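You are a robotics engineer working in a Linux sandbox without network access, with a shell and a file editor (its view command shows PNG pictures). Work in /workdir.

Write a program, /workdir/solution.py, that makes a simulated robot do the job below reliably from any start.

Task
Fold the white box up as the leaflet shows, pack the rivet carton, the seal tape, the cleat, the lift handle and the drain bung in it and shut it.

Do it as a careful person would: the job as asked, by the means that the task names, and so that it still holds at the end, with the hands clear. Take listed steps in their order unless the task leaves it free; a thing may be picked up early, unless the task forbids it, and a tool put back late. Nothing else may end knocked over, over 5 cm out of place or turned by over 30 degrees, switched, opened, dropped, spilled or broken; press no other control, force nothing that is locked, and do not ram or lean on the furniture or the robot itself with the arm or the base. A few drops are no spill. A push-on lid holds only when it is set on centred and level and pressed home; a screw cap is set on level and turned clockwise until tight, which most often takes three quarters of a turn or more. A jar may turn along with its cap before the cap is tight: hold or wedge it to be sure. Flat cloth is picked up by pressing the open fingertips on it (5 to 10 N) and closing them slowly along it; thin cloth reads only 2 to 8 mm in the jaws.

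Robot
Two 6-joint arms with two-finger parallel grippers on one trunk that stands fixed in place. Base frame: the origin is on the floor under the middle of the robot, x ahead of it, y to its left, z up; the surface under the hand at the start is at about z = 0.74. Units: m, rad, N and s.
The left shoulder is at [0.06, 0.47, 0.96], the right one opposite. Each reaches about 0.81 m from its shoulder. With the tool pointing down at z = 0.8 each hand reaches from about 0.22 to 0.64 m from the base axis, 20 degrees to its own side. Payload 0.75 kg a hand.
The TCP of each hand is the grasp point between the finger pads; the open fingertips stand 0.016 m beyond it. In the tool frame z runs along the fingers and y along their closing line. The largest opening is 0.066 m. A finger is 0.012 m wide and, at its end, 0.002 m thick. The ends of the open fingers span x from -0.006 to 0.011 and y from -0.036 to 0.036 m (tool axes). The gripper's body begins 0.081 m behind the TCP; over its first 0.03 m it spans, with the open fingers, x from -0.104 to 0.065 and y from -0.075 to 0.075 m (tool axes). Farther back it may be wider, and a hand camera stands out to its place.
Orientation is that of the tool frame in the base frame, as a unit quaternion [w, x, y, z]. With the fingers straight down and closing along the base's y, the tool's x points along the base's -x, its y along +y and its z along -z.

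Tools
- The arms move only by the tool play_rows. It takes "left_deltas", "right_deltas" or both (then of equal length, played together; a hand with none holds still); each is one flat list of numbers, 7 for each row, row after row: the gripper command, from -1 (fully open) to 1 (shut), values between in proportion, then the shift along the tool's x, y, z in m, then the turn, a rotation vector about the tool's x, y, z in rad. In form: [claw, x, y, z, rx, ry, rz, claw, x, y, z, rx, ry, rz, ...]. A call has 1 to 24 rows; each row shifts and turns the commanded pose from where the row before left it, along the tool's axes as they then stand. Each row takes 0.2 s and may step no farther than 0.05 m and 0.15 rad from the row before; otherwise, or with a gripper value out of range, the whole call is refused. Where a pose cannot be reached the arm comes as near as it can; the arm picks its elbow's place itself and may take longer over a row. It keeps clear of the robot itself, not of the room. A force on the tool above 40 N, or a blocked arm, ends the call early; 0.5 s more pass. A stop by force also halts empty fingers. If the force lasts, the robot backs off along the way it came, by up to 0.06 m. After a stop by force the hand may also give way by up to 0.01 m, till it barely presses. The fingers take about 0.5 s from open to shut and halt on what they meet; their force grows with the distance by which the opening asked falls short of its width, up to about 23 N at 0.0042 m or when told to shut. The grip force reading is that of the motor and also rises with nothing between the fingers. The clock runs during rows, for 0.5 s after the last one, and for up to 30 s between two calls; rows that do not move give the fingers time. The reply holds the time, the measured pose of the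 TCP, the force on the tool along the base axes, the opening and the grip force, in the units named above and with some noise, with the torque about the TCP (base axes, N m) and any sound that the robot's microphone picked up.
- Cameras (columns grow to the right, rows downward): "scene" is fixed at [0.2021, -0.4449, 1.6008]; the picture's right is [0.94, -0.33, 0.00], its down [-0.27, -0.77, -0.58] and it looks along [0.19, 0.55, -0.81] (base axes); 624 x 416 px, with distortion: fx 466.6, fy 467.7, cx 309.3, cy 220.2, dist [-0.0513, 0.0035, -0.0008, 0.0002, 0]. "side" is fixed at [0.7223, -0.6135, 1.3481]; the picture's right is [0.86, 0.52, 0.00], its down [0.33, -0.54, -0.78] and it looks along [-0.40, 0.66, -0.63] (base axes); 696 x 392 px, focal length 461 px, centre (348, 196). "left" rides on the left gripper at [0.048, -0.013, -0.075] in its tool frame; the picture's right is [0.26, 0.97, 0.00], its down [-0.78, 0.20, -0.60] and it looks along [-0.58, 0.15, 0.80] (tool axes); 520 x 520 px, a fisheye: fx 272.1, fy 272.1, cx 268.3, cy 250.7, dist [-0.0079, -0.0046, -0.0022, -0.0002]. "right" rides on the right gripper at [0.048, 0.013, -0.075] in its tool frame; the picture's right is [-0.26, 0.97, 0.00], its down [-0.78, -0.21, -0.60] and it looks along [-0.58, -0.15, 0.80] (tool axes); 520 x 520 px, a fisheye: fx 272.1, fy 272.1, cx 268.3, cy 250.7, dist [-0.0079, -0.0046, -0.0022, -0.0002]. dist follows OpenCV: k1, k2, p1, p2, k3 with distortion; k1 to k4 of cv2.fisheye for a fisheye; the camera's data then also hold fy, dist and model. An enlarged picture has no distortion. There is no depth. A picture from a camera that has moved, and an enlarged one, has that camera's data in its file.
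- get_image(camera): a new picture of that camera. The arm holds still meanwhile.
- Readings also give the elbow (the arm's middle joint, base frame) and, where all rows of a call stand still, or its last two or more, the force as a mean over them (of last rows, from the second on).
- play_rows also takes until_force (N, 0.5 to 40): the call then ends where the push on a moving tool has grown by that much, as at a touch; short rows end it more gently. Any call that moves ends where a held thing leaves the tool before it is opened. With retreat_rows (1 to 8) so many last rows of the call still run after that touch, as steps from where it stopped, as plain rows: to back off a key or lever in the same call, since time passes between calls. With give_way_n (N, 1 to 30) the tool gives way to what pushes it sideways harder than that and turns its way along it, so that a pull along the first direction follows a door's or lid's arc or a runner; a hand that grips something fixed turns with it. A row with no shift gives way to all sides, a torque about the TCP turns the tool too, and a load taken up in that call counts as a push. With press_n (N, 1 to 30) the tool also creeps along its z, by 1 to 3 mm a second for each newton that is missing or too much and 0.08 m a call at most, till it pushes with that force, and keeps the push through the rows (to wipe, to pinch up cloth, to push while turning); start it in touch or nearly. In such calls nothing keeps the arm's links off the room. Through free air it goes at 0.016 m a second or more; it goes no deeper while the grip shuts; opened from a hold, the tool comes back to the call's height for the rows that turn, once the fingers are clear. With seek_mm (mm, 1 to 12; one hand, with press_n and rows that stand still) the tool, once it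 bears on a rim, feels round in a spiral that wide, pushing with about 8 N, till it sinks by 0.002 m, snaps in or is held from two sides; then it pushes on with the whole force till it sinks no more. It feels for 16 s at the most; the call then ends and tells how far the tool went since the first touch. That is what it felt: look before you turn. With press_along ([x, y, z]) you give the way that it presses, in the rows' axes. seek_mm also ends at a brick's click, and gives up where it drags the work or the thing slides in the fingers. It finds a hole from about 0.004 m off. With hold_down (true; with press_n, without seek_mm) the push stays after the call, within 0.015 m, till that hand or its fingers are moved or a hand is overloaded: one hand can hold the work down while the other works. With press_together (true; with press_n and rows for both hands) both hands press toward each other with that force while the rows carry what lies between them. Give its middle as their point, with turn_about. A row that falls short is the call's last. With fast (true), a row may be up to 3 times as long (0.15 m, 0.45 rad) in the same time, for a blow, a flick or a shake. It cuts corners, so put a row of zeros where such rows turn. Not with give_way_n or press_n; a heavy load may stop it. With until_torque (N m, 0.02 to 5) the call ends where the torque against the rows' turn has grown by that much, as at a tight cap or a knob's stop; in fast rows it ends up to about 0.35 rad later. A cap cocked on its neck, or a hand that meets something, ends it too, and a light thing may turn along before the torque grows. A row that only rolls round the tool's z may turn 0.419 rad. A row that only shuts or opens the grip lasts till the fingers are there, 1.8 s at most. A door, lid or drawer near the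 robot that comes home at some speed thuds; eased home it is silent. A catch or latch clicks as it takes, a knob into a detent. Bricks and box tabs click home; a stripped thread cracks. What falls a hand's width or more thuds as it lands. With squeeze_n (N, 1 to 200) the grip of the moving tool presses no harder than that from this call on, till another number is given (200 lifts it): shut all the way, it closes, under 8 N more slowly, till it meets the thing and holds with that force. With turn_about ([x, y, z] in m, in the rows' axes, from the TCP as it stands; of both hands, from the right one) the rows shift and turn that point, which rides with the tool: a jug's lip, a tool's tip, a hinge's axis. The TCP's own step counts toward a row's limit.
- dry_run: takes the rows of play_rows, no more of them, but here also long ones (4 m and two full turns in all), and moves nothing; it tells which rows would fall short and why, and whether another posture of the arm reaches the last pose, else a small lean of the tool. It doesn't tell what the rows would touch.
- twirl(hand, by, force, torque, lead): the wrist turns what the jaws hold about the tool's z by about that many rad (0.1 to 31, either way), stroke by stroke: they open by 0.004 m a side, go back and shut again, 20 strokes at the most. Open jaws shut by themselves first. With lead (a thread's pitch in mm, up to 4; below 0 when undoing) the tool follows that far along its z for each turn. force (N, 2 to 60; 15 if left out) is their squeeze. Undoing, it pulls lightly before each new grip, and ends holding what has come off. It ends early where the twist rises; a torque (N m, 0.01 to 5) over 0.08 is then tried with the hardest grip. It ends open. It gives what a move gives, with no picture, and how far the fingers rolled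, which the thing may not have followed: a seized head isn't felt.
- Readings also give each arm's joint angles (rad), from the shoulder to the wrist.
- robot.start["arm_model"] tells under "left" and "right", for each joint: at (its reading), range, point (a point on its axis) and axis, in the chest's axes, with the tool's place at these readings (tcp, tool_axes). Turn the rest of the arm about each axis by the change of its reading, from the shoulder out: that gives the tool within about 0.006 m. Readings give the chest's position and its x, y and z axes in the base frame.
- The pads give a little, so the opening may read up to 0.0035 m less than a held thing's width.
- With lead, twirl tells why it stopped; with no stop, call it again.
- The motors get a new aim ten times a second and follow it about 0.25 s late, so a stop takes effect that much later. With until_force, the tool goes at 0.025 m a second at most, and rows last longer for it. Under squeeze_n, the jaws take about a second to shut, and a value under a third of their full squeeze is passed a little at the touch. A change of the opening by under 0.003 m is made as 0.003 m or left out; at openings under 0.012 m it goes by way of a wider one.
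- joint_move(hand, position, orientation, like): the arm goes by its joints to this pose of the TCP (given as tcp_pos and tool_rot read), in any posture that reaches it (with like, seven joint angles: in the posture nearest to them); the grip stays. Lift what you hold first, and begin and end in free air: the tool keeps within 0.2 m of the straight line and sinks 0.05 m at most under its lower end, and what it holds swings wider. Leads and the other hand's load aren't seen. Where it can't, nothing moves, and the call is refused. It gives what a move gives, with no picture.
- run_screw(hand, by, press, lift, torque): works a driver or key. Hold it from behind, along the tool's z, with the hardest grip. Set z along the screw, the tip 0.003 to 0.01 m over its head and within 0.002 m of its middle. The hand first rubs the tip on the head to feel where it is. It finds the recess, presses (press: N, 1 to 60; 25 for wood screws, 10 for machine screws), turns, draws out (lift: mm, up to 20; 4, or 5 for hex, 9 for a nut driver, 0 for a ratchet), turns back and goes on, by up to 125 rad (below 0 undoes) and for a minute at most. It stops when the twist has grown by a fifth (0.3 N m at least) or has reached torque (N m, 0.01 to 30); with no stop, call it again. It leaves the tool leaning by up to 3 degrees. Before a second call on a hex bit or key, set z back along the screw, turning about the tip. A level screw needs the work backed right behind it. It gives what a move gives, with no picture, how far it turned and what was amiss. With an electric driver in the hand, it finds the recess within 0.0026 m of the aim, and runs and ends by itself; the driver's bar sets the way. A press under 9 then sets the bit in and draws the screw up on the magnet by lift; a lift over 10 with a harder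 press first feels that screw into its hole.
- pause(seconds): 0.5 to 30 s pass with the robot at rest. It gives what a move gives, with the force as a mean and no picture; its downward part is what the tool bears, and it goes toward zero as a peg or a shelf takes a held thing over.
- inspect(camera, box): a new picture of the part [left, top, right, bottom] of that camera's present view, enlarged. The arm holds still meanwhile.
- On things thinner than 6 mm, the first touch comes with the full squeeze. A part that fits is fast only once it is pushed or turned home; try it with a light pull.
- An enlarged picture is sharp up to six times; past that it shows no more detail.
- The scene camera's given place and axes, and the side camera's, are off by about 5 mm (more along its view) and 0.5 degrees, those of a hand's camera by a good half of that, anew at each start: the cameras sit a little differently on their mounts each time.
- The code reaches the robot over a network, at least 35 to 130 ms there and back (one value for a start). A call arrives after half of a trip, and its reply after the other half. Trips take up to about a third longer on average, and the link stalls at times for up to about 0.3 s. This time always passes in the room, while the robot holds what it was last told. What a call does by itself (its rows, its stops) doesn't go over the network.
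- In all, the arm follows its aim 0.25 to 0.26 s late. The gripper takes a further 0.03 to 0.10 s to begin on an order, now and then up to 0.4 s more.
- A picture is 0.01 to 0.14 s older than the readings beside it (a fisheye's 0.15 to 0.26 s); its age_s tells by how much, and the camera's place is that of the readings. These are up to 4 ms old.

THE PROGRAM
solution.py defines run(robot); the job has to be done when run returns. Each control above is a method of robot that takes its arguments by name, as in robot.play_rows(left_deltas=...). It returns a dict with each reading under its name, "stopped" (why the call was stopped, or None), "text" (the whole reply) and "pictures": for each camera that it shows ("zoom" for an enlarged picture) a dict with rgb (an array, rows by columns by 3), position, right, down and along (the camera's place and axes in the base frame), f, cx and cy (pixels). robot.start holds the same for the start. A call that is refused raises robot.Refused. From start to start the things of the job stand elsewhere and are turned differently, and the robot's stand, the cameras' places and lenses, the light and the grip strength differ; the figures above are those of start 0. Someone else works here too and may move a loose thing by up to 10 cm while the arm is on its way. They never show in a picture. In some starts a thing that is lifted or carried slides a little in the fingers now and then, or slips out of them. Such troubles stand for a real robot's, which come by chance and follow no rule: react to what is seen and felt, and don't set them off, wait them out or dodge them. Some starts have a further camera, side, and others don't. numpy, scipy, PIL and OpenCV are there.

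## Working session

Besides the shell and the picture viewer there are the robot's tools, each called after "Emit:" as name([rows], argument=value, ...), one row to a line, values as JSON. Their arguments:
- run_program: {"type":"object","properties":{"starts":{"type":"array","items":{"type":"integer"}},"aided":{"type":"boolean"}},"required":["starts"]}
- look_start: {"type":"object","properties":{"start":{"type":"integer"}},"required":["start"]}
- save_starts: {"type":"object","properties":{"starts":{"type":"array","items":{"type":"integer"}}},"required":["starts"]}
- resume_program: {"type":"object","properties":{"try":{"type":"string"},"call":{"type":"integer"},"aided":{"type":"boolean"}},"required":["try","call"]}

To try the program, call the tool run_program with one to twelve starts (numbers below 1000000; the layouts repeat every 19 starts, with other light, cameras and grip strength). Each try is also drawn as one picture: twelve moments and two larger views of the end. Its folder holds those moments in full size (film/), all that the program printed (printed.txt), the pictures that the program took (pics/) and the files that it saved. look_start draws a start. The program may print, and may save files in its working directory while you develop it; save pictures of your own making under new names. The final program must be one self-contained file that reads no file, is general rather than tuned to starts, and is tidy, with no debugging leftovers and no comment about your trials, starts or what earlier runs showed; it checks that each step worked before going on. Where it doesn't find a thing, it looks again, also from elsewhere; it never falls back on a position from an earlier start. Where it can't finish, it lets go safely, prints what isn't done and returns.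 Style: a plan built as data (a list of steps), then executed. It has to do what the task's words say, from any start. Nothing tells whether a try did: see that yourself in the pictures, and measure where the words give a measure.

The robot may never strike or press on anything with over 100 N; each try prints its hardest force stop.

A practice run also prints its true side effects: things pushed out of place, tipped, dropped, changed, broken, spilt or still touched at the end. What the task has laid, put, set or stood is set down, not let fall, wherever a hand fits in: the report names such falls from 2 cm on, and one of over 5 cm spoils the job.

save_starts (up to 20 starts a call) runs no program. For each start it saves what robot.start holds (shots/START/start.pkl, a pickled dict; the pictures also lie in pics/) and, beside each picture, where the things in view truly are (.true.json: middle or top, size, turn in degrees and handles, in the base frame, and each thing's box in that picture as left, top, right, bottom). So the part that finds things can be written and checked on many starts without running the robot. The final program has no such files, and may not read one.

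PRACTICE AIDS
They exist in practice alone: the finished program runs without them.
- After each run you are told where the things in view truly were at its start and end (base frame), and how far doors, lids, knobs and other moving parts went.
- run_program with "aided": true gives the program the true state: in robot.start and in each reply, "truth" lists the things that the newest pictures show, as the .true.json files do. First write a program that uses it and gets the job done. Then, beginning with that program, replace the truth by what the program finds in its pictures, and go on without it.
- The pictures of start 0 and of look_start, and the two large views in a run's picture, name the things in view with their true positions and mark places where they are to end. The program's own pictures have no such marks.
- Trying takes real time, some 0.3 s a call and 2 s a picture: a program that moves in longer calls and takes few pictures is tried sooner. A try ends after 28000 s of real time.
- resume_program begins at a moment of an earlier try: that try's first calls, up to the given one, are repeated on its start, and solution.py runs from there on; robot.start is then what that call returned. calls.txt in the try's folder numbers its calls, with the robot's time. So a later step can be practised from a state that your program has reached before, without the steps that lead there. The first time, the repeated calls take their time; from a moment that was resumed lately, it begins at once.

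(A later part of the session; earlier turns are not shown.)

```bash
cd /workdir && for r in 070_start5 071_start5 072_start5 073_start5 055_start11; do echo == $r; grep -A1 -E " lid [0-9]| ready| tuck| entry| over | in [0-9]" runs/$r/out.txt | grep -v '^--' | sed -E 's/^ *//; s/ +/ /g; s/\[ /[/g; s/ g[0-9.]+//g' | cut -c1-150 | head -12 | paste - - ; done
```

```text
== 070_start5
566 lid 57 | l [3.7 32.3 82.1] e[3.7 5.9 -1.6] F[-4.5 4.7 2.7] | r [-0.3 -77.8 47.7] e[-0.3 4.2 5.7] F[-0.8 -4.2 4. ]	pic 568 off[2 3]-0 lid=58
569 tuck | l [3. 28.9 82.7] e[3. 2.5 -0.9] F[-3.2 4.5 3.9] | r [0.6 -52.5 109.1] e[0.6 -0.1 3.7] F[-1.8 -7.5 2.6]	pic 570 off[0 -1]-0 flap=110
571 entry | l [3.1 22.1 68.8] e[3.1 2.8 -0.3] F[-4.3 4.7 5.4] | r [1. -63.2 64.8] e[1. 1.9 3.2] F[0.4 -1.3 0.5]	pic 572 off[0 -1]-0 flap=117 lid=74 nbe=90
== 071_start5
533 lid 57 | l [3.1 31.4 82.4] e[3.1 5. -1.3] F[-3.6 4.6 3.1] | r [0.6 -81. 43.1] e[0.6 1. 1.1] F[-2.1 -5.6 2. ]	pic 535 off[1 1]-0 lid=57
536 tuck | l [5. 29.7 87. ] e[5. 3.2 3.3] F[-3.2 5.4 9.4] | r [3.9 -58.7 94.3] e[3.9 -4.8 -4.5] F[-0.1 -7.6 1.1]	pic 537 off[3 -4]-0 flap=104 lid=52
538 entry | l [4.9 21.7 73.8] e[4.9 2.4 4.7] F[-4.8 5.7 11.4] | r [3.6 -65.6 55.3] e[3.6 -1.1 -0.3] F[0.9 -2.5 2.6]	pic 539 off[3 -4]-0 lid=68 nbe=90
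== 072_start5
533 lid 57 | l [2.4 31.3 82.6] e[2.4 4.9 -1.1] F[-3.8 4.6 3.1] | r [2.3 -79.9 44.1] e[2.3 2.1 2.1] F[-0.9 -3.6 2.2]	pic 535 off[2 2]-0 lid=57
536 ready | l [2. 28.5 83. ] e[2. 2.1 -0.7] F[-3.2 3.3 3.2] | r [-1.1 -67.2 129.2] e[-1.1 0.4 1.1] F[-0.8 -4.7 1.1]	pic 537 off[1 -1]-0 nbe=90
538 tuck | l [4.1 31.1 81.7] e[4.1 4.7 -1.9] F[-2.6 5.2 4.5] | r [2.8 -50.9 109. ] e[2.8 -3. 0.6] F[-2.5 -12.1 4.8]	pic 539 off[3 1]-0 back=84 flap=92 lid=67
540 entry | l [4. 28. 70.4] e[4. 8.7 1.3] F[-9.8 10.1 13.6] | r [3.6 -58.1 80.9] e[3.6 2.9 12.2] F[-3.3 -7.3 12.6]	pic 541 off[3 6]-0 flap=80 lid=78
== 073_start5
530 lid 59 | l [3.1 3.9 96.7] e[3.1 4.5 -0.3] F[-4.1 4.4 1.1] | r [-0.5 -78.9 40.3] e[-0.5 1.1 0.3] F[-1.2 -5.2 1.5]	pic 531 off[1 0]-0 back=90 fbe=90 lid=58
533 ready 60 | l [2.8 1.9 97. ] e[2.8 2.5 -0.1] F[-3.1 4.5 1.6] | r [-0.6 -79. 114.4] e[-0.6 -0.2 0.8] F[-1.6 -3.2 1.6]	pic 534 off[1 -1]-0
535 tuck | l [2.8 1.9 96.8] e[2.8 2.5 -0.3] F[-3.9 4.2 1.9] | r [1. -61.2 96.7] e[1. -0.7 1.8] F[-0.4 -5.9 2.9]	pic 536 off[1 -1]-0 flap=99
537 entry | l [2.4 -5.9 77. ] e[2.4 3.3 -1.3] F[-3.6 3.5 2. ] | r [1.2 -65.8 62.5] e[1.2 0.2 0.6] F[0.5 -0.8 1.6]	pic 538 off[1 -1]-0 lid=77
539 over | l [1.2 -6.9 69.7] e[1.2 3.6 -4.4] F[-3.9 3.1 2.6] | r [3.1 -62.9 61.9] e[3.1 -1.9 -0.1] F[-0.9 -6.5 3.6]	pic 540 off[1 2]-1 back=87 flap=92 lid=84
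541 in 86 | l [0.8 -9.2 59.3] e[0.8 3.4 -4.6] F[-2.6 1.7 3.1] | r [-0.8 -68. 64.1] e[-0.8 2. 2.1] F[1.7 4.9 -3.8]	pic 542 off[0 3]-1 lid=90
== 055_start11
170 over | l [44.8 -8.8 19.5] e[13. 1.2 13. ] F[1.8 2.1 15.3]	pic 171 off[-2 -1]0 far=146 fbe=-21 ffe=-21
213 over | l [-41.4 -10.6 17.6] e[-4.7 -0.6 6.5] F[-12.1 4. 20. ]	pic 214 off[0 -1]0 nbe=-40 near=152 nfe=-39
== snap 343 roll the inner wall over t=582.4	!! call 348 ['heard: click, click'] None
616 tuck | l [4.4 22.1 79.5] e[4.4 0.3 4.1] F[-1.7 1.6 4.6] | r [3.4 -60.5 77.9] e[3.4 -4.2 -0.1] F[-0.7 -6.6 2.9]	pic 617 off[-1 -8]0 back=90 fbe=90 flap=112 inner=87 lid=61 top=92
649 tuck | l [2. 21.2 78.8] e[2. -0.6 3.4] F[-4.8 2.7 4.2] | r [3.9 -60.3 76.6] e[3.9 -4. -1.4] F[-0.7 -6.2 2.7]	pic 650 off[-1 -10]-0 back=84 flap=110 lid=69
```

```bash
cd /workdir && sed -n '/^PLAN/,$p' dev/job.py; sed -n '/def wall_pinch/,/^def [a-v]/p' dev/moves.py; cat dev/ed.py dev/mk.py; grep "== snap" runs/076_start107/out.txt | head -12
```

```text
PLAN = [
    ("find the blank and the things", Job.survey, (), []),
    *[(f"fold the {SIDES[s]} side up", Job.fold_side, (s,), [SIDES[s], ear_name(s, -1), ear_name(s, 1)]) for s in (1, -1)],
    *[(f"fold the {ear_name(*ear)} in", Job.fold_ear, ear, [ear_name(*ear)]) for ear in ((-1, 1), (1, 1), (1, -1), (-1, -1))],
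    ("raise the front wall", Job.raise_front, (), ["front"]),
    ("roll the inner wall over", Job.roll_front, (), FRONT),
    ("press the tabs home", Job.lock_front, (), FRONT),
    ("lift the lid off the table", Job.stand_lid, (), ["back"]),
    *[(f"{verb} the {SIDES[s]} wing", step, (s,), ["back", SIDES[s] + " wing"])
      for s in (1, -1) for verb, step in (("fold", Job.fold_wing), ("crease", Job.crease_wing))],
    ("fold the flap", Job.fold_flap, (), LID),
    ("bring the tray near the things", Job.ready_tray, (), []),
    *[(f"pack the {entry[0]}", Job.pack, entry[:1], []) for entry in THINGS],
    ("shut the lid", Job.shut_box, (), LID),
    ("take the hands away", Job.park, (), []),
]
def wall_pinch(box, tilt, aside, gap):
    """The jaws slantwise over the double wall, so that shutting them lifts the inner wall's foot."""
    z = rx(np.radians(tilt)) @ lean(aside, 0)
    return at(box, (-3, -70 + 0.3 * min(tilt, 0), 7 + 0.1 * aside + 0.2 * abs(tilt)), z, 180, gap)


def pitched(box, degrees):
def ed(name,*pairs):
    p=f'/workdir/dev/{name}.py'; s=open(p).read()
    for a,b in zip(pairs[::2],pairs[1::2]):
        if a not in s: print('MISSING in',name,':',a[:70])
        s=s.replace(a,b)
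    open(p,'w').write(s)
def put(name,text):
    """replace (or append) the functions / methods given in text, by name"""
    import re
    p=f'/workdir/dev/{name}.py'; s=open(p).read()
    text=text.strip('\n'); ind=re.match(r' *',text).group()
    last=None
    for blk in re.split(rf'\n+(?={ind}(?:def|class) )',text):
        head=re.match(rf'{ind}(def|class) \w+',blk).group()
        m=re.search(rf'^{head}\b.*?(?=\n+ {{0,{len(ind)}}}[^ \n]|\n*\Z)',s,re.S|re.M)
        if m: s=s[:m.start()]+blk+s[m.end():]; last=m.start()+len(blk)
        elif last: blk=('\n\n' if ind else '\n\n\n')+blk; s=s[:last]+blk+s[last:]; last+=len(blk)
        else: s=s.rstrip('\n')+('\n\n' if ind else '\n\n\n')+blk+'\n'
    open(p,'w').write(s)
def cut(name,*fns):
    import re
    p=f'/workdir/dev/{name}.py'; s=open(p).read()
    for fn in fns:
        ind=re.search(rf'^( *)(def|class) {fn}\b',s,re.M).group(1)
        s=re.sub(rf'^{ind}(def|class) {fn}\b.*?(\n+(?= {{0,{len(ind)}}}[^ \n])|\Z)','',s,count=1,flags=re.S|re.M)
    open(p,'w').write(s)
import sys,base64,glob
exp=sys.argv[1]; st=''
if len(sys.argv)>2: st=base64.b64encode(open(sorted(glob.glob(f'runs/{sys.argv[2]}*/snap_{sys.argv[3]}.pkl'))[0],'rb').read()).decode()
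parts=open('dev/parts.txt').read().split()
src=''.join(open(f'dev/{n}.py').read() for n in parts+['devtools',exp])+f'\nSTATE = "{st}"\n'
compile(src,'s','exec'); open('solution.py','w').write(src)
== snap 39 find the blank and the things t=75.2
== snap 107 fold the far side up t=181.3
== snap 149 fold the near side up t=249.8
== snap 159 fold the near back ear in t=270.2
== snap 170 fold the far back ear in t=293.5
== snap 196 fold the far front ear in t=343.2
== snap 211 fold the near front ear in t=376.1
== snap 241 raise the front wall t=429.1
== snap 280 roll the inner wall over t=492.2
== snap 357 end t=605.9
```

```bash
cd /workdir && for d in runs/0[3-7]*; do [ -f $d/out.txt ] && grep -m1 -A4 " tilted" $d/out.txt | sed -E 's/^ *//; s/ +/ /g; s/\[ /[/g; s/ F\[[^]]*\]//; s/ e\[[^]]*\]//; s/pic [0-9]+//; s/^[0-9]+ (tilted|shut) . r//; s/ (far|near|ffe|nfe|fbe|nbe)=[0-9]+//g; s/!! call [0-9]+ ..heard://; s/seen.*//; s/TROUBLE.*/TROUBLE/' | tr '\n' ' ' | sed "s|^|${d#runs/} |; s|$|\n|" | cut -c1-190; done | tail -32
```

```text
037_start8  [-2.7 -74.3 14.1] g35.7 grip 4.6  box off [0 -12 4] -1 tilt 2 back=2 front=90 inner=53 top=96 == snap 228 tilted t=419.7 230 12 | r [-2.8 -74.5 14. ] g35.0 
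054_start0  [-2.7 -72.7 14.3] g37.2  off[0 -13]-0 tilt 1 inner=52  [0. -77.1 11.7] g12.9  off[-1 -3]3 inner=110 top=71  
055_start1  [-3. -74. 13.5] g37.4  off[-7 -14]-3 tilt 2 inner=50  [3.8 -77.6 17.6] g9.9  off[-3 -4]0 tilt 3 inner=110 top=70  
055_start11  [-3.7 -73.9 12.2] g34.7  off[3 -9]1 tilt 1 inner=57  [0.4 -74.7 20.4] g9.5  off[5 -1]3 tilt 3 inner=110 top=70  
055_start14  [-2.1 -75.7 12.6] g35.4  off[-8 -13]-1 tilt 1 top=94  [1.4 -72.9 18. ] g10.2  off[-5 -1]-0 tilt 2 inner=111 top=69  
055_start7  [-3.5 -73.8 14.4] g36.0  off[-3 -12]-1 tilt 2 inner=55  [0.4 -74.1 15.1] g10.8  off[0 -2]0 tilt 2 inner=110 top=70  
068_start1  [-3.1 -73. 14. ] g36.9  off[-7 -12]-3 tilt 2 inner=51  [4.2 -75.6 18.6] g9.6  off[-2 -4]0 tilt 3 inner=110 top=70  
068_start14  [-2.6 -74.1 13.8] g36.3  off[-8 -11]-1 tilt 1 top=93  [-1.7 -69.6 16.4] g10.2  off[-8 2]0 tilt 2 inner=110 top=70  
068_start2  [-3.1 -72.4 23.6] g35.9  off[-19 36]-5 front=42 inner=13 top=26  [-0.8 -66.2 39.7] g7.9  off[-31 26]1 front=66 inner=1  
068_start5  [-4.3 -72.1 13.8] g38.2  off[1 -11]-0 tilt 1 inner=49  [2.3 -79.9 14. ] g11.7  off[4 -5]2 tilt 1 inner=110 top=70  
068_start7  [-3.7 -72. 12.4] g37.6  off[-2 -12]-2 tilt 1 inner=51  [0.3 -75.1 15.4] g10.6  off[0 -4]-0 tilt 2 inner=111 top=69  
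074_start1  [-3.7 -73.1 14.4] g37.4  off[-7 -13]-2 tilt 2 inner=51  [0.7 -74.6 19.2] g9.6  off[-6 -2]0 tilt 3 back=4 inner=110 top=70  
074_start10  [-3.3 -74.3 12. ] g37.0  off[-3 -10]0 inner=52  [2.1 -74.9 20.4] g9.5  off[-1 0]2 tilt 4 inner=110 top=70  
074_start14  [-3. -73.2 13.6] g37.2  off[-9 -14]-3 tilt 1 inner=51  [4.6 -77.5 18.2] g9.9  off[-5 -6]0 tilt 3 inner=110 top=70  
074_start2  [-3.9 -72.4 14.2] g37.6  off[-1 -13]0 tilt 2 inner=50  [3.3 -75.5 19. ] g9.5  off[2 -4]3 tilt 3 inner=109 top=71  
074_start3  [-3.3 -73.6 14. ] g37.2  off[-1 -13]-1 tilt 1 inner=51  [0.4 -73.7 19.7] g9.6  off[1 -2]0 tilt 3 inner=110 top=70  
074_start7  [-3.5 -72.5 13.9] g37.2  off[-1 -13]-2 tilt 2 inner=51  [2.1 -77. 19.2] g9.8  off[2 -6]-0 tilt 4 inner=110 top=70  
076_start107  [-2.8 -70.8 15.8] g40.1  off[-5 -12]-1 tilt 3 inner=60 top=76  [-3.4 -72.1 14.6] g39.1  off[-6 -13]-1 tilt 2 inner=70 top=67 TROUBLE 
076_start148  [-2.9 -73.8 13.9] g37.0  off[-3 -11]-2 tilt 2 inner=55 top=92  [-1.1 -74.5 18.2] g9.5  off[-3 0]-1 tilt 3 inner=111 top=69  
076_start206  [-3.8 -74.2 11.4] g35.0  off[2 -10]0  [1.2 -78.8 13.8] g11.6  off[4 -4]2 tilt 1 inner=110 top=70  
076_start23  [-3.3 -72.3 13.3] g37.5  off[0 -14]-1 tilt 1 inner=53 top=93  [4.8 -76.7 18.6] g9.7  off[3 -6]2 tilt 3 inner=110 top=70  
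076_start44  [-4.5 -73.2 11.9] g36.7  off[2 -8]1  [1.1 -74.1 18.9] g10.3  off[4 -1]3 tilt 3 inner=110 top=70  
076_start65  [-2.5 -73.7 14.2] g34.2  off[3 -10]-1 tilt 1 top=93  [-0.1 -72.5 18.6] g9.9  off[3 1]1 tilt 3 inner=110 top=70  click, click'] None 
077_start107  [-2.8 -74. 11.4] g36.5  off[-6 -9]0  [2. -71.8 20.7] g9.5  off[-2 2]1 tilt 4 inner=111 top=69  
078_start107  [-2.5 -73.9 13.3] g37.2  off[-1 -13]-4 tilt 1 inner=62 top=84  [5. -78. 18.9] g9.7  off[3 -5]-1 tilt 3 inner=111 top=69  
079_start112  [-3.3 -72.6 14.6] g38.5  off[-5 -14]-0 tilt 3 inner=66 top=74  [-2.7 -75.9 13.5] g30.6  off[-4 -14]-0 tilt 2 inner=122 top=24 TROUBLE 
079_start132  [-4.2 -73.4 11.7] g37.3  off[-2 -8]-1  [-2.2 -76. 12.6] g12.2  off[-2 0]0 tilt 1 inner=110 top=70  
079_start2  [-3.3 -72.1 14. ] g37.4  off[0 -12]0 tilt 2 inner=50  [0.2 -72. 19.6] g9.5  off[-1 -1]2 tilt 3 inner=111 top=69  
079_start28  [-4. -72.8 13.9] g37.6  off[5 -13]-2 tilt 2 inner=50  [3.9 -77.2 17.8] g9.5  off[10 -5]1 tilt 3 inner=110 top=70  click, click'] None 
079_start49  [-2.7 -74. 13.1] g38.5  off[0 -14]-0 tilt 1 inner=49  [4.6 -80. 17.8] g9.9  off[4 -7]2 tilt 3 inner=110 top=70  click, click'] None 
079_start70  [-4.4 -72.3 13.1] g35.5  off[-1 -6]0 tilt 1 inner=55  [2.2 -74.4 20.8] g9.8  off[1 2]3 tilt 3 inner=110 top=70  
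079_start90  [-3.1 -72.6 14.4] g35.1  off[-5 -13]-0 tilt 2 inner=53  [1.4 -74.7 18.1] g9.6  off[-3 -4]2 tilt 3 inner=110 top=70  
```

```bash
cd /workdir && W=170 bash dev/p.sh 079_start112 259 | head -12; python3 dev/mont.py 3 400 runs/079_start112/p{249,257,259,281,289}_scene.jpg runs/079_start2/p285_scene.jpg
```

```text
pic 259 off[-4 -14]-0 tilt 2 inner=122 near=86 top=24
TROUBLE 259 roll the inner wall over - the double wall did not shut ['roll_front']
pic 260 off[-4 -14]-0 tilt 2
seen 270 883/1446 front~50 top~61 inner~46 off[-3 -1]0 front=50 inner=59(46) nfe=86 top=49(61)
seen 279 434/628 off[-4 -2]0 inner=59(46) top=49(60)
280 rolled | r [-3.9 -74.2 6.5] e[-3.9 -4.3 -5.6] F[-4.3 -5.3 11. ] g39.6
pic 281 off[-3 -2]0 inner=92 top=26
288 tilted | r [5.4 -75.7 17.9] e[8.4 -2.1 5. ] F[3.5 -6.4 17.3] g39.6
pic 289 off[-12 -2]-3 tilt 4 front=73
290 shut | r [5.4 -75.2 17.6] e[8.4 -1.6 4.7] F[6.6 -0.1 16.6] g39.4
pic 291 off[-12 -2]-3 tilt 4 top=23
TROUBLE 291 roll the inner wall over - the double wall did not shut ['roll_front']
```

View /workdir/pics/a.png

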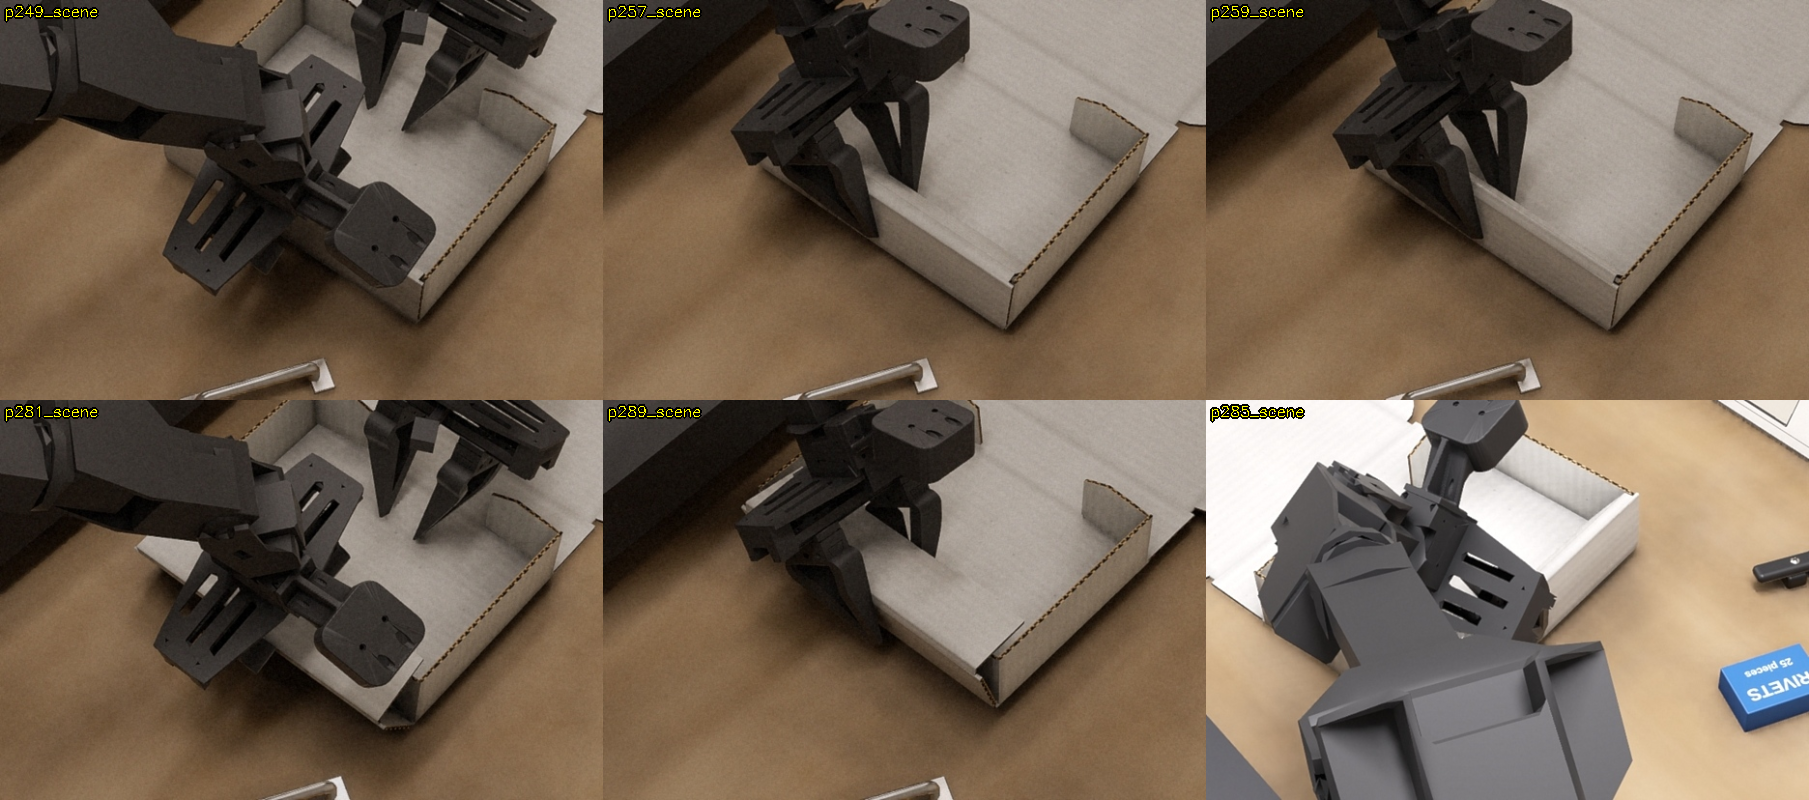

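```bash
cd /workdir && cp -r dev /tmp/dev_ctx11 && cat > /tmp/e.py <<'E'
exec(open('/workdir/dev/ed.py').read())
put('moves','''
def wall_roll(box, angle, slack):
    """The far finger leads the inner wall over the top, through angle in all; the near one stays outside the wall."""
    up, v = polar(6.9, min(angle, 90)) + polar(37, angle) + polar(1.5 + 2.5 * (angle < 60), angle - 90)
    tilt = np.interp(angle, [100, 160], [25, 17])
    gap = min(max(v + np.interp(angle, [90, 180], [slack, 8]), 30 * (angle < 90)) / np.cos(np.radians(tilt)), 65)
    push = -UP * np.interp(angle, [40, 90, 150], [0, 5, 8])
    return at(box, (0, -76.5 + v, 50.6 + up), lean(tilt, 90), 180, gap, push, finger=90)
''')
put('moves','''
def roll_path(box):
    """From well behind the leaning front wall till the inner wall hangs down inside.

    Where the inner wall is bent over already, it is the near finger that rights the front wall."""
    bent = max(box["top"] + box["inner"], 0)
    start, slack, short = (bent, 18, 12) if bent < 60 else (min(bent - 10, 90), 0, 0)
    upright = wall_roll(box, start, slack).but(push=(0, 0, 0))
    rising = [upright.but(p=swung(box, "front", upright, a).p) for a in np.linspace(min(box["front"], 60) - 112, -short, 5)]
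    return ([rising[0].but(box.t[:3, :3] @ [0, -0.02, 0.028])] + rising
            + [wall_roll(box, a, slack) for a in np.linspace(start, 155, 11)])
''')
ed('job','''            show("rolled", "right"), peek(0, -60, 0.13)
''','''            rig.move(right=rig.goal["right"].but(push=(0, 0, 0)))
            rig.settle("right", 0.002, (0, 0, 1), 2)
            show("rolled", "right"), peek(0, -60, 0.13)
''','''            rig.move(right=[wall_pinch(self.box, 5, 15, 32).but(-0.003 * UP), wall_pinch(self.box, -12, 35, 36)])
            rig.settle("right", 0.002)
''','''            rig.move(right=[wall_pinch(self.box, 5, 15, 32).but(0.005 * UP), wall_pinch(self.box, -12, 35, 34)])
            show("tilted0", "right")
            rig.settle("right", 0.003, tries=2)
''','''        rig.move(speed=0.04, right=[flap_push(box, lid, a) for a in (box["flap"], 82, 98)])
        show("tuck"), peek(r=0, cams=["right"])
        rig.move(speed=0.03, left=lid_push(box, 74, 90, 2), right=flap_push(box, 73, 100))
        show("entry"), peek(r=0, cams=["right"])
        rig.move(speed=0.015, left=lid_push(box, 77, 90, 4), right=from_front(box, -61, 62))
        show("over"), peek(r=0, cams=["right"])
        rig.move(speed=0.03, left=lid_push(box, 84, 90, 5), right=from_front(box, -70, 62))
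        show(f"in {lid_angle():.0f}"), peek(r=0, cams=["right"])
        require(lid_angle() > 80, "the flap did not go in")
''','''        rig.move(speed=0.04, right=[flap_push(box, lid, a) for a in (box["flap"], 82, 98)])
        show("tuck"), peek(r=0, cams=["right"])
        for flap in (103, 109, 115):
            rig.move(speed=0.03, left=lid_push(box, 67, 90), right=flap_push(box, 69, flap))
            rig.settle("right", 0.002, tries=2)
            show("entry"), peek(r=0, cams=["right"])
            rig.move(speed=0.02, left=lid_push(box, 77, 90, 3), right=flap_push(box, 74, flap))
            show(f"over {lid_angle():.1f}"), peek(r=0, cams=["right"])
            if lid_angle() > 76.5:
                break
        require(lid_angle() > 76.5, "the flap does not clear the wall")
        rig.move(speed=0.03, left=lid_push(box, 84, 90, 5), right=from_front(box, -74, 62))
        show(f"in {lid_angle():.0f}"), peek(r=0, cams=["right"])
        require(lid_angle() > 80, "the flap did not go in")
''')
E
python3 /tmp/e.py; python3 dev/mk.py all 079_start132 518
```

```text
(no output)
```

Emit:
resume_program(try="079_start132", call=518, aided=true)

```text
start 132: the program ran to its end; ended at 1201 s after 220 calls; force stops 0; side effects: kit box lid is still touched; kit box flap is still touched; picture: runs/080_start132/film.png
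truly, at the start (base frame, m): white box middle [0.362, 0.187, 0.741], turned 16.0 degrees; rivet carton middle [0.283, -0.16, 0.75], turned -20.0 degrees; white box inside top [0.362, 0.188, 0.743], turned 16.0 degrees; seal tape middle [0.555, -0.169, 0.749], turned 166.0 degrees; cleat middle [0.403, -0.036, 0.749], turned -156.0 degrees; lift handle middle [0.431, -0.117, 0.75], turned -31.0 degrees; drain bung middle [0.292, -0.063, 0.75], turned 0.0 degrees; white box left side middle [0.241, 0.151, 0.741], turned to 0.0 degrees (shut 90.0, open 0.0); white box front wall middle [0.391, 0.089, 0.741], turned to -0.0 degrees (shut 90.0, open 0.0); white box left front ear middle [0.27, 0.053, 0.741], turned to -0.0 degrees (shut 90.0, open 0.0); white box wall top middle [0.399, 0.063, 0.741], turned to -0.0 degrees (shut 90.0, open 0.0); white box inner wall middle [0.407, 0.036, 0.741], turned to -0.0 degrees (shut 90.0, open 0.0); white box back wall middle [0.334, 0.284, 0.741], turned to -0.0 degrees (shut 90.0, open 0.0); white box left back ear middle [0.213, 0.248, 0.741], turned to 0.0 degrees (shut 90.0, open 0.0); white box right side middle [0.484, 0.222, 0.741], turned to 0.0 degrees (shut 90.0, open 0.0); white box right front ear middle [0.512, 0.124, 0.741], turned to -0.0 degrees (shut 90.0, open 0.0)
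truly, at the end (base frame, m): white box middle [0.338, 0.199, 0.741], turned -1.0 degrees; rivet carton middle [0.368, 0.191, 0.753], turned -92.0 degrees; white box inside top [0.338, 0.201, 0.743], turned -1.0 degrees; seal tape middle [0.262, 0.163, 0.764], turned -85.0 degrees; cleat middle [0.265, 0.199, 0.752], turned -95.0 degrees; lift handle middle [0.409, 0.191, 0.753], turned 87.0 degrees; drain bung middle [0.305, 0.242, 0.753], turned 34.0 degrees; white box lid flap middle [0.336, 0.134, 0.811], turned to 82.4 degrees (shut 90.0, open 0.0); white box lid middle [0.338, 0.21, 0.81], turned to 78.1 degrees (shut 90.0, open 0.0); white box wall top middle [0.336, 0.126, 0.79], turned to 93.7 degrees (shut 90.0, open 0.0); white box front wall middle [0.336, 0.122, 0.766], turned to 89.4 degrees (shut 90.0, open 0.0); white box inner wall middle [0.336, 0.129, 0.766], turned to 85.4 degrees (shut 90.0, open 0.0); white box right front ear middle [0.409, 0.124, 0.766], turned to 89.6 degrees (shut 90.0, open 0.0); white box left front ear middle [0.264, 0.127, 0.766], turned to 89.6 degrees (shut 90.0, open 0.0); white box right lid wing middle [0.434, 0.2, 0.793], turned to 94.0 degrees (shut 90.0, open 0.0); white box left lid wing middle [0.241, 0.204, 0.793], turned to 90.1 degrees (shut 90.0, open 0.0)
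truly, parts that move: white box left side turns from 90 (shut) to 0 (open) degrees: 0 at the start, 0 to 149.5 on the way, 89.7 at the end; white box front wall turns from 90 (shut) to 0 (open) degrees: -0 at the start, -2.4 to 90.5 on the way, 89.4 at the end; white box left front ear turns from 90 (shut) to 0 (open) degrees: -0 at the start, -31.5 to 154.2 on the way, 89.6 at the end; white box wall top turns from 90 (shut) to 0 (open) degrees: -0 at the start, -0.1 to 97.3 on the way, 93.7 at the end; white box inner wall turns from 90 (shut) to 0 (open) degrees: -0 at the start, -0 to 109.7 on the way, 85.4 at the end; white box back wall turns from 90 (shut) to 0 (open) degrees: -0 at the start, -1 to 90.5 on the way, 90.5 at the end; white box left back ear turns from 90 (shut) to 0 (open) degrees: 0 at the start, -31.9 to 154.2 on the way, 86.8 at the end; white box right side turns from 90 (shut) to 0 (open) degrees: 0 at the start, 0 to 153 on the way, 89.7 at the end
```

```bash
cd /workdir && W=190 bash dev/p.sh 080 | sed -E 's/ g[0-9.]+//g' | head -40
```

```text
seen 524 393/665 back~36 off[-1 0]0 ffe=90 flap=64 front=90 fw=95 inner=96 nfe=90 nw=95 top=83
527 lid 60 | l [3.2 1.7 95.8] e[3.2 2.3 -1.3] F[-3.1 4.4 3.1] | r [2.4 -77.6 42. ] e[2.4 2.4 2. ] F[-2.6 -5.3 1.8]
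pic 528 off[1 3]0 lid=61
532 ready 61 | l [3. 0.1 95.2] e[3. 0.6 -1.9] F[-2.9 3.4 0.9] | r [-1.5 -78.9 112.3] e[-1.5 2.1 0.7] F[-0.8 0.7 2. ]
pic 533 off[1 2]0 back=90
534 tuck | l [3. 0.1 95.2] e[3. 0.6 -1.9] F[-3.3 4. 2. ] | r [2.7 -62.6 91.8] e[2.7 -1. 0.7] F[-3.4 -7.6 2.8]
pic 535 off[1 2]0 flap=95
538 entry | l [2.1 -4.9 87.5] e[2.1 0.5 -0.4] F[-2.1 2.7 2.1] | r [1.5 -64.7 70.9] e[1.5 -1.5 -0.5] F[4.1 2.9 -2.7]
pic 539 off[1 2]0 lid=73
540 over 73.0 | l [2.1 -10.6 79.8] e[2.1 -0.2 5.7] F[-5.6 7.7 13.6] | r [1.3 -69. 56.9] e[1.3 -4.5 -2.2] F[-0.2 -5.3 3.1]
pic 541 off[1 2]0
544 entry | l [0.3 -6.8 88.1] e[0.3 -1.4 0.1] F[3.3 -1.7 -2.9] | r [1.4 -59.4 73.3] e[1.4 0.6 2.4] F[-1.8 -4.3 1.8]
pic 545 off[1 5]0
546 over 72.1 | l [0.7 -11.1 81.4] e[0.7 -0.7 7.3] F[-9. 12.8 21.1] | r [3.2 -62.4 56.5] e[3.2 -1.1 -2.4] F[-0.8 -8.4 2.9]
pic 547 off[1 8]0 inner=93 top=86
550 entry | l [1.5 -7.5 88.7] e[1.5 -2.1 0.7] F[4.1 -1. -1.7] | r [1. -56.7 71.2] e[1. 0. 0.4] F[-0.1 -0.6 -1.4]
pic 551 off[1 10]0 flap=92
552 over 71.2 | l [3.3 -12.1 83.4] e[3.3 -1.6 9.3] F[-7.1 13.2 22.1] | r [6.8 -60.4 59.5] e[6.8 -2.4 0.4] F[-1.6 -7. 4.1]
pic 553 off[2 12]0
TROUBLE 553 shut the lid - the flap does not clear the wall ['shut_box', 'shut_lid']
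pic 554 off[2 12]0
seen 566 374/692 back~44 lid~48 flap~62 off[-1 3]-0 back=49(44) fbe=87 flap=65 inner=90(97) lid=42(48) top=89(83)
seen 573 267/450 back~46 off[0 1]-0 back=49 inner=90(97) nbe=87 top=89(83)
576 lid 61 | l [2.2 -0. 95.9] e[2.2 0.6 -1.2] F[-2.8 3.8 1.4] | r [3.4 -76.6 42.1] e[3.4 3.4 2.1] F[-3.7 -5.5 1.7]
pic 577 off[0 4]-0 lid=61
581 ready 61 | l [2.3 -0.2 95.9] e[2.3 0.4 -1.2] F[-2.5 3.7 0.4] | r [1.9 -82.7 111.2] e[1.9 -1.9 -1.5] F[-3.8 -4. -0.7]
pic 582 off[0 4]-0 back=90
583 tuck | l [1.7 -0.5 95.9] e[1.7 0. -1.2] F[-2.7 3.4 1.5] | r [2.9 -63.3 92.8] e[2.9 -1.9 1. ] F[-3.6 -7.4 1.4]
pic 584 off[0 4]-0 back=85 flap=78 lid=69
587 entry | l [1.2 -5.5 87.9] e[1.2 -0.1 -0.1] F[-2.6 2.4 1.3] | r [2.2 -65.6 70.4] e[2.2 -2.4 -1. ] F[-0.2 -1.5 2.8]
pic 588 off[0 5]-0 flap=85 lid=74
589 over 72.2 | l [1.5 -12.1 81.7] e[1.5 -1.6 7.6] F[-8.2 11.1 19.6] | r [5.7 -68. 57.5] e[5.7 -3.5 -1.6] F[0.8 -3.3 3.6]
pic 590 off[0 5]-0 flap=92
592 entry | l [1.9 -6.5 90. ] e[1.9 -1.1 2. ] F[3.6 -3.2 -2.4] | r [0.4 -61.4 70.6] e[0.4 -1.4 -0.3] F[-0.3 -2. -3.4]
pic 593 off[0 7]-0
594 over 71.6 | l [1.9 -9.8 81.8] e[1.9 0.6 7.8] F[-9.2 13.2 21. ] | r [4.7 -64.4 57.9] e[4.7 -3.1 -1.1] F[-3. -11.3 4.1]
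pic 595 off[0 9]-0
596 entry | l [2.6 -8.1 89.6] e[2.6 -2.7 1.7] F[3.8 -2.6 -2.5] | r [-0.3 -57.3 69.8] e[-0.3 -0.5 -1. ] F[0.1 -1.9 -2.8]
pic 597 off[0 10]-0
598 over 70.9 | l [1.6 -10.7 83.3] e[1.6 -0.2 9.2] F[-8.8 14.1 22.9] | r [5.4 -61.3 57.6] e[5.4 -3.3 -1.5] F[-2.1 -10.8 4. ]
```

```bash
cd /workdir && cat > /tmp/e.py <<'E'
exec(open('/workdir/dev/ed.py').read())
s=open('dev/job.py').read()
a=s.index('        for flap in (103, 109, 115):'); b=s.index('        require(lid_angle() > 76.5, "the flap does not')
ed('job',s[a:b],'''        rig.move(speed=0.03, left=lid_push(box, 70, 90, 1), right=flap_push(box, 70, 104))
        show("entry"), peek(r=0, cams=["right"])
        rig.move(speed=0.02, left=lid_push(box, 77, 90, 3), right=from_front(box, -62, 60))
        show(f"over {lid_angle():.1f}"), peek(r=0, cams=["right"])
        for inward in (-56, -50):
            if lid_angle() < 76.5:  # the flap stands on the wall: press near the hinge, which holds the box and spares the flap
                rig.move(speed=0.06, left=[lid_push(box, 74, 70, 2), lid_push(box, 74, 26, 4), lid_push(box, 74, 24, 14)])
                show("held"), peek(r=0, cams=["right"])
                rig.move(speed=0.02, rest=2, right=from_front(box, inward, 65))
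                show("shoved"), peek(r=0, cams=["right"])
                rig.move(speed=0.06, left=[lid_push(box, 77, 45, 8), lid_push(box, 78, 90, 3)], right=from_front(box, -62, 62))
                show(f"over {lid_angle():.1f}"), peek(r=0, cams=["right"])
''')
ed('devtools',"abs(t['now'] - LAST.get(n, 0)) > 3 or","abs(t['now'] - LAST.get(n, 0)) > (1.2 if n in LID and LAST.get('lid', 0) > 50 else 3) or")
ed('all','99, 5','99, 1')
E
python3 /tmp/e.py; python3 dev/mk.py all 079_start132 518
```

```text
(no output)
```

Emit:
resume_program(try="079_start132", call=518, aided=true)

```text
start 132: the program ran to its end; ended at 967 s after 33 calls; force stops 0; side effects: none; picture: runs/081_start132/film.png
truly, at the start (base frame, m): white box middle [0.362, 0.187, 0.741], turned 16.0 degrees; rivet carton middle [0.283, -0.16, 0.75], turned -20.0 degrees; white box inside top [0.362, 0.188, 0.743], turned 16.0 degrees; seal tape middle [0.555, -0.169, 0.749], turned 166.0 degrees; cleat middle [0.403, -0.036, 0.749], turned -156.0 degrees; lift handle middle [0.431, -0.117, 0.75], turned -31.0 degrees; drain bung middle [0.292, -0.063, 0.75], turned 0.0 degrees; white box left side middle [0.241, 0.151, 0.741], turned to 0.0 degrees (shut 90.0, open 0.0); white box front wall middle [0.391, 0.089, 0.741], turned to -0.0 degrees (shut 90.0, open 0.0); white box left front ear middle [0.27, 0.053, 0.741], turned to -0.0 degrees (shut 90.0, open 0.0); white box wall top middle [0.399, 0.063, 0.741], turned to -0.0 degrees (shut 90.0, open 0.0); white box inner wall middle [0.407, 0.036, 0.741], turned to -0.0 degrees (shut 90.0, open 0.0); white box back wall middle [0.334, 0.284, 0.741], turned to -0.0 degrees (shut 90.0, open 0.0); white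 box left back ear middle [0.213, 0.248, 0.741], turned to 0.0 degrees (shut 90.0, open 0.0); white box right side middle [0.484, 0.222, 0.741], turned to 0.0 degrees (shut 90.0, open 0.0); white box right front ear middle [0.512, 0.124, 0.741], turned to -0.0 degrees (shut 90.0, open 0.0)
truly, at the end (base frame, m): white box middle [0.344, 0.136, 0.741], turned -2.0 degrees; rivet carton middle [0.374, 0.135, 0.753], turned -92.0 degrees; white box inside top [0.344, 0.138, 0.743], turned -2.0 degrees; seal tape middle [0.324, 0.111, 0.752], turned -170.0 degrees; cleat middle [0.28, 0.139, 0.752], turned -91.0 degrees; lift handle middle [0.414, 0.136, 0.753], turned 88.0 degrees; drain bung middle [0.324, 0.167, 0.753], turned 88.0 degrees; lamp rocker middle [0.37, -0.386, 0.759], turned -94.0 degrees; lamp rocker middle [0.37, -0.442, 0.759], turned -88.0 degrees; lamp rocker middle [0.37, -0.33, 0.759], turned -87.0 degrees; horn rocker middle [0.37, -0.498, 0.759], turned -92.0 degrees; power outlet barrel middle [0.455, -0.42, 0.76], turned -90.0 degrees; voltmeter middle [0.455, -0.345, 0.754], turned -86.0 degrees; main switch grip middle [0.455, -0.488, 0.756], turned -96.0 degrees; white box left back ear middle [0.273, 0.212, 0.766], turned to 89.4 degrees (shut 90.0, open 0.0); cube relay middle [0.53, -0.421, 0.758], turned -93.0 degrees
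truly, parts that move: white box left side turns from 90 (shut) to 0 (open) degrees: 0 at the start, 0 to 89.8 on the way, 89.8 at the end; white box front wall turns from 90 (shut) to 0 (open) degrees: -0 at the start, -0 to 89.5 on the way, 89.5 at the end; white box left front ear turns from 90 (shut) to 0 (open) degrees: -0 at the start, -0 to 89.6 on the way, 89.6 at the end; white box wall top turns from 90 (shut) to 0 (open) degrees: -0 at the start, -0 to 82.8 on the way, 82.8 at the end; white box inner wall turns from 90 (shut) to 0 (open) degrees: -0 at the start, -0 to 96.4 on the way, 96.3 at the end; white box back wall turns from 90 (shut) to 0 (open) degrees: -0 at the start, -0 to 90.5 on the way, 87.5 at the end; white box left back ear turns from 90 (shut) to 0 (open) degrees: 0 at the start, 0 to 89.4 on the way, 89.4 at the end; white box right side turns from 90 (shut) to 0 (open) degrees: 0 at the start, 0 to 89.7 on the way, 89.7 at the end
```

```bash
cd /workdir && W=190 bash dev/p.sh 081 | sed -E 's/ g[0-9.]+//g; s/\[[-0-9.]+ /[/g' | head -40
```

```text
seen 524 394/675 back~36 off[0]0 far=90 flap=64 front=90 fw=95 inner=96 near=90 nfe=90 nw=95 top=83
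527 lid 60 | l [1.5 95.8] e[2.1 -1.3] F[4.7 2.7] | r [-79.2 40.7] e[0.8 0.7] F[-5.3 1.8]
pic 528 off[2]0 back=90 fbe=90 lid=60
532 ready 61 | l [-0. 95.9] e[0.6 -1.2] F[3.5 1.8] | r [-79.5 112.1] e[1.2 -0.5] F[-3.6 2.5]
pic 533 off[1]0
534 tuck | l [-0.1 95.8] e[0.5 -1.2] F[3.8 1.4] | r [-61.7 93.6] e[-0.4 1.6] F[-7.5 1.9]
pic 535 off[1]0 back=89 flap=97 lid=62
536 entry | l [-5.5 83. ] e[1.7 -0.9] F[3.5 1.6] | r [-61.6 69.9] e[1.4 1. ] F[-3.7 1.9]
pic 537 off[3]0 back=86 lid=76
538 over 77.3 | l [-9.6 72.4] e[0.9 -1.7] F[1.6 3.5] | r [-62.3 60.4] e[-0.3 0.4] F[-7.1 2.7]
pic 539 off[5]0 flap=92 lid=83
540 in 85 | l [-10.9 60.6] e[1.7 -3.3] F[2.1 3.6] | r [-73.5 62. ] e[0.5 0. ] F[4.7 -3. ]
pic 541 off[6]0 back=87 flap=89 lid=90
543 down | l [-11. 50.8] e[2.5 -4.3] F[2.3 14.9]
pic 544 off[6]0 back=89 flap=86 lid=94
seen 550 134/226 back~88 lid~90 off[2]1 back=88 lid=94(90)
== 550 shut the lid
== 551 take the hands away
== 551 end
```

```bash
cd /workdir && cat > /tmp/e.py <<'E'
exec(open('/workdir/dev/ed.py').read())
ed('job','lid_push(box, 77, 90, 3), right=from_front(box, -62, 60)','lid_push(box, 78, 90, 2), right=from_front(box, -62, 60)','76.5:  # the','76:  # the','lid_angle() > 76.5,','lid_angle() > 76,')
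E
python3 /tmp/e.py; python3 dev/mk.py all 079_start132 518; sed -i 's/flap_push(box, 70, 104)/flap_push(box, 70, 92)/; s/right=from_front(box, -62, 60)/right=from_front(box, -71, 60)/' solution.py
```

```text
(no output)
```

Emit:
resume_program(try="079_start132", call=518, aided=true)

```text
start 132: the program ran to its end; ended at 969 s after 39 calls; force stops 0; side effects: none; picture: runs/082_start132/film.png
truly, at the start (base frame, m): white box middle [0.362, 0.187, 0.741], turned 16.0 degrees; rivet carton middle [0.283, -0.16, 0.75], turned -20.0 degrees; white box inside top [0.362, 0.188, 0.743], turned 16.0 degrees; seal tape middle [0.555, -0.169, 0.749], turned 166.0 degrees; cleat middle [0.403, -0.036, 0.749], turned -156.0 degrees; lift handle middle [0.431, -0.117, 0.75], turned -31.0 degrees; drain bung middle [0.292, -0.063, 0.75], turned 0.0 degrees; white box left side middle [0.241, 0.151, 0.741], turned to 0.0 degrees (shut 90.0, open 0.0); white box front wall middle [0.391, 0.089, 0.741], turned to -0.0 degrees (shut 90.0, open 0.0); white box left front ear middle [0.27, 0.053, 0.741], turned to -0.0 degrees (shut 90.0, open 0.0); white box wall top middle [0.399, 0.063, 0.741], turned to -0.0 degrees (shut 90.0, open 0.0); white box inner wall middle [0.407, 0.036, 0.741], turned to -0.0 degrees (shut 90.0, open 0.0); white box back wall middle [0.334, 0.284, 0.741], turned to -0.0 degrees (shut 90.0, open 0.0); white box left back ear middle [0.213, 0.248, 0.741], turned to 0.0 degrees (shut 90.0, open 0.0); white box right side middle [0.484, 0.222, 0.741], turned to 0.0 degrees (shut 90.0, open 0.0); white box right front ear middle [0.512, 0.124, 0.741], turned to -0.0 degrees (shut 90.0, open 0.0)
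truly, at the end (base frame, m): white box middle [0.345, 0.139, 0.741], turned -7.0 degrees; rivet carton middle [0.374, 0.136, 0.753], turned -97.0 degrees; white box inside top [0.345, 0.14, 0.743], turned -7.0 degrees; seal tape middle [0.322, 0.115, 0.752], turned -176.0 degrees; cleat middle [0.281, 0.147, 0.752], turned -96.0 degrees; lift handle middle [0.414, 0.132, 0.753], turned 83.0 degrees; drain bung middle [0.327, 0.17, 0.753], turned 83.0 degrees; white box lid flap middle [0.352, 0.201, 0.934], turned to 29.4 degrees (shut 90.0, open 0.0); white box lid middle [0.356, 0.23, 0.849], turned to 51.7 degrees (shut 90.0, open 0.0); white box left lid wing middle [0.259, 0.223, 0.848], turned to 94.2 degrees (shut 90.0, open 0.0); white box right lid wing middle [0.449, 0.199, 0.848], turned to 94.6 degrees (shut 90.0, open 0.0); white box wall top middle [0.335, 0.066, 0.791], turned to 84.1 degrees (shut 90.0, open 0.0); white box inner wall middle [0.336, 0.069, 0.767], turned to 95.1 degrees (shut 90.0, open 0.0); white box front wall middle [0.335, 0.062, 0.766], turned to 89.4 degrees (shut 90.0, open 0.0); white box left side middle [0.244, 0.151, 0.766], turned to 89.8 degrees (shut 90.0, open 0.0); white box right side middle [0.445, 0.126, 0.766], turned to 89.7 degrees (shut 90.0, open 0.0)
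truly, parts that move: white box left side turns from 90 (shut) to 0 (open) degrees: 0 at the start, 0 to 89.8 on the way, 89.8 at the end; white box front wall turns from 90 (shut) to 0 (open) degrees: -0 at the start, -0 to 89.5 on the way, 89.4 at the end; white box left front ear turns from 90 (shut) to 0 (open) degrees: -0 at the start, -0 to 89.6 on the way, 89.6 at the end; white box wall top turns from 90 (shut) to 0 (open) degrees: -0 at the start, -0 to 84.1 on the way, 84.1 at the end; white box inner wall turns from 90 (shut) to 0 (open) degrees: -0 at the start, -0 to 96.4 on the way, 95.1 at the end; white box back wall turns from 90 (shut) to 0 (open) degrees: -0 at the start, -0 to 90.6 on the way, 90.6 at the end; white box left back ear turns from 90 (shut) to 0 (open) degrees: 0 at the start, 0 to 89.4 on the way, 89.4 at the end; white box right side turns from 90 (shut) to 0 (open) degrees: 0 at the start, 0 to 89.7 on the way, 89.7 at the end
```

```bash
cd /workdir && W=190 bash dev/p.sh 082 534 | sed -E 's/ g[0-9.]+//g; s/\[[-0-9.]+ /[/g' | head -40; sed -i 's/99, 1/10, 3/' dev/all.py;  python3 dev/mk.py all 079_start112 229
```

```text
534 tuck | l [0.4 95.2] e[1. -1.8] F[3.6 2.4] | r [-63.2 92. ] e[-1.7 0.4] F[-7.7 2.4]
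pic 535 off[1]0 flap=95
536 entry | l [-6.3 82.8] e[0.9 -1. ] F[3.2 2.3] | r [-68.9 71.8] e[0.4 1.2] F[-0.9 1.4]
pic 537 off[1]0 back=89 flap=90 lid=72
538 over 73.0 | l [-10.2 79.6] e[0.7 7. ] F[14.2 18.7] | r [-74.3 59.9] e[-3.3 -0.1] F[-2.2 2.1]
pic 539 off[0]0 back=91
540 held | l [51.6 61.3] e[-2.7 1.2] F[-5. 6.2] | r [-73.2 59.7] e[-2.2 -0.3] F[-0.4 1.2]
pic 541 off[34]-5 back=87 flap=46 lid=87 nbe=89
542 shoved | l [51.8 61.2] e[-2.5 1.1] F[-4.3 6.1] | r [-55.9 65.3] e[0.1 0.3] F[-5.1 1.9]
pic 543 off[35]-5
544 over 80.6 | l [-10.3 67.3] e[0.5 -5.4] F[3.3 1.4] | r [-60.8 62.2] e[1.2 0.2] F[4.6 -2.5]
pic 545 off[11]-5 back=90 flap=42 lid=85
546 in 85 | l [-13. 61.1] e[-0.4 -2.8] F[4.8 8.7] | r [-72.6 61.9] e[1.4 -0.1] F[4.9 -3.4]
pic 547 off[10]-5 flap=35
549 down | l [-13.9 57.4] e[-0.4 2.4] F[8.2 24.9]
pic 550 off[9]-5 flap=7 lid=88
seen 556 208/509 back~56 lid~44 off[1]0 flap=29(88) lid=52(44)
TROUBLE 556 shut the lid - the lid does not stay shut ['shut_box']
pic 557 off[1]0
== 557 end
```

Emit:
resume_program(try="079_start112", call=229, aided=true)

```text
start 112: the program ran to its end; ended at 503 s after 48 calls; force stops 0; side effects: none; picture: runs/083_start112/film.png
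truly, at the start (base frame, m): white box middle [0.331, 0.182, 0.741], turned 34.0 degrees; rivet carton middle [0.511, -0.04, 0.75], turned 90.0 degrees; white box inside top [0.33, 0.183, 0.743], turned 34.0 degrees; seal tape middle [0.504, -0.235, 0.749], turned 27.0 degrees; cleat middle [0.569, -0.125, 0.749], turned 178.0 degrees; lift handle middle [0.417, -0.062, 0.75], turned 60.0 degrees; drain bung middle [0.411, -0.205, 0.75], turned -23.0 degrees; white box front wall middle [0.387, 0.098, 0.741], turned to -0.0 degrees (shut 90.0, open 0.0); white box wall top middle [0.403, 0.074, 0.741], turned to -0.0 degrees (shut 90.0, open 0.0); white box left front ear middle [0.283, 0.026, 0.741], turned to -0.0 degrees (shut 90.0, open 0.0); white box inner wall middle [0.418, 0.052, 0.741], turned to -0.0 degrees (shut 90.0, open 0.0); white box left side middle [0.226, 0.111, 0.741], turned to 0.0 degrees (shut 90.0, open 0.0); white box back wall middle [0.275, 0.266, 0.741], turned to -0.0 degrees (shut 90.0, open 0.0); white box right front ear middle [0.493, 0.167, 0.741], turned to -0.0 degrees (shut 90.0, open 0.0); white box right side middle [0.436, 0.252, 0.741], turned to 0.0 degrees (shut 90.0, open 0.0); white box left back ear middle [0.17, 0.195, 0.741], turned to 0.0 degrees (shut 90.0, open 0.0)
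truly, at the end (base frame, m): white box middle [0.349, 0.113, 0.742], turned 5.0 degrees; rivet carton middle [0.511, -0.04, 0.75], turned 90.0 degrees; white box inside top [0.349, 0.115, 0.743], turned 5.0 degrees; seal tape middle [0.504, -0.235, 0.749], turned 27.0 degrees; cleat middle [0.569, -0.125, 0.749], turned 178.0 degrees; lift handle middle [0.417, -0.062, 0.75], turned 60.0 degrees; drain bung middle [0.411, -0.205, 0.75], turned -23.0 degrees; lamp rocker middle [0.32, -0.386, 0.759], turned -94.0 degrees; lamp rocker middle [0.32, -0.442, 0.759], turned -88.0 degrees; lamp rocker middle [0.32, -0.33, 0.759], turned -87.0 degrees; horn rocker middle [0.32, -0.498, 0.759], turned -92.0 degrees; power outlet barrel middle [0.405, -0.42, 0.76], turned -90.0 degrees; voltmeter middle [0.405, -0.345, 0.754], turned -86.0 degrees; main switch grip middle [0.405, -0.488, 0.756], turned -96.0 degrees; white box lid flap middle [0.323, 0.401, 0.742], turned to 0.6 degrees (shut 90.0, open 0.0); cube relay middle [0.48, -0.421, 0.758], turned -93.0 degrees
truly, parts that move: white box front wall turns from 90 (shut) to 0 (open) degrees: -0 at the start, -0.8 to 90.5 on the way, 89.5 at the end; white box wall top turns from 90 (shut) to 0 (open) degrees: -0 at the start, -0.1 to 97.4 on the way, 80.9 at the end; white box left front ear turns from 90 (shut) to 0 (open) degrees: -0 at the start, -30.4 to 154.6 on the way, 89.6 at the end; white box inner wall turns from 90 (shut) to 0 (open) degrees: -0 at the start, -0 to 110.6 on the way, 98.1 at the end; white box left side turns from 90 (shut) to 0 (open) degrees: 0 at the start, 0 to 149.3 on the way, 89.4 at the end; white box back wall turns from 90 (shut) to 0 (open) degrees: -0 at the start, -1 to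 3.8 on the way, -0 at the end; white box right front ear turns from 90 (shut) to 0 (open) degrees: -0 at the start, -44.2 to 152 on the way, 89.6 at the end; white box right side turns from 90 (shut) to 0 (open) degrees: 0 at the start, 0 to 153.1 on the way, 90 at the end
```

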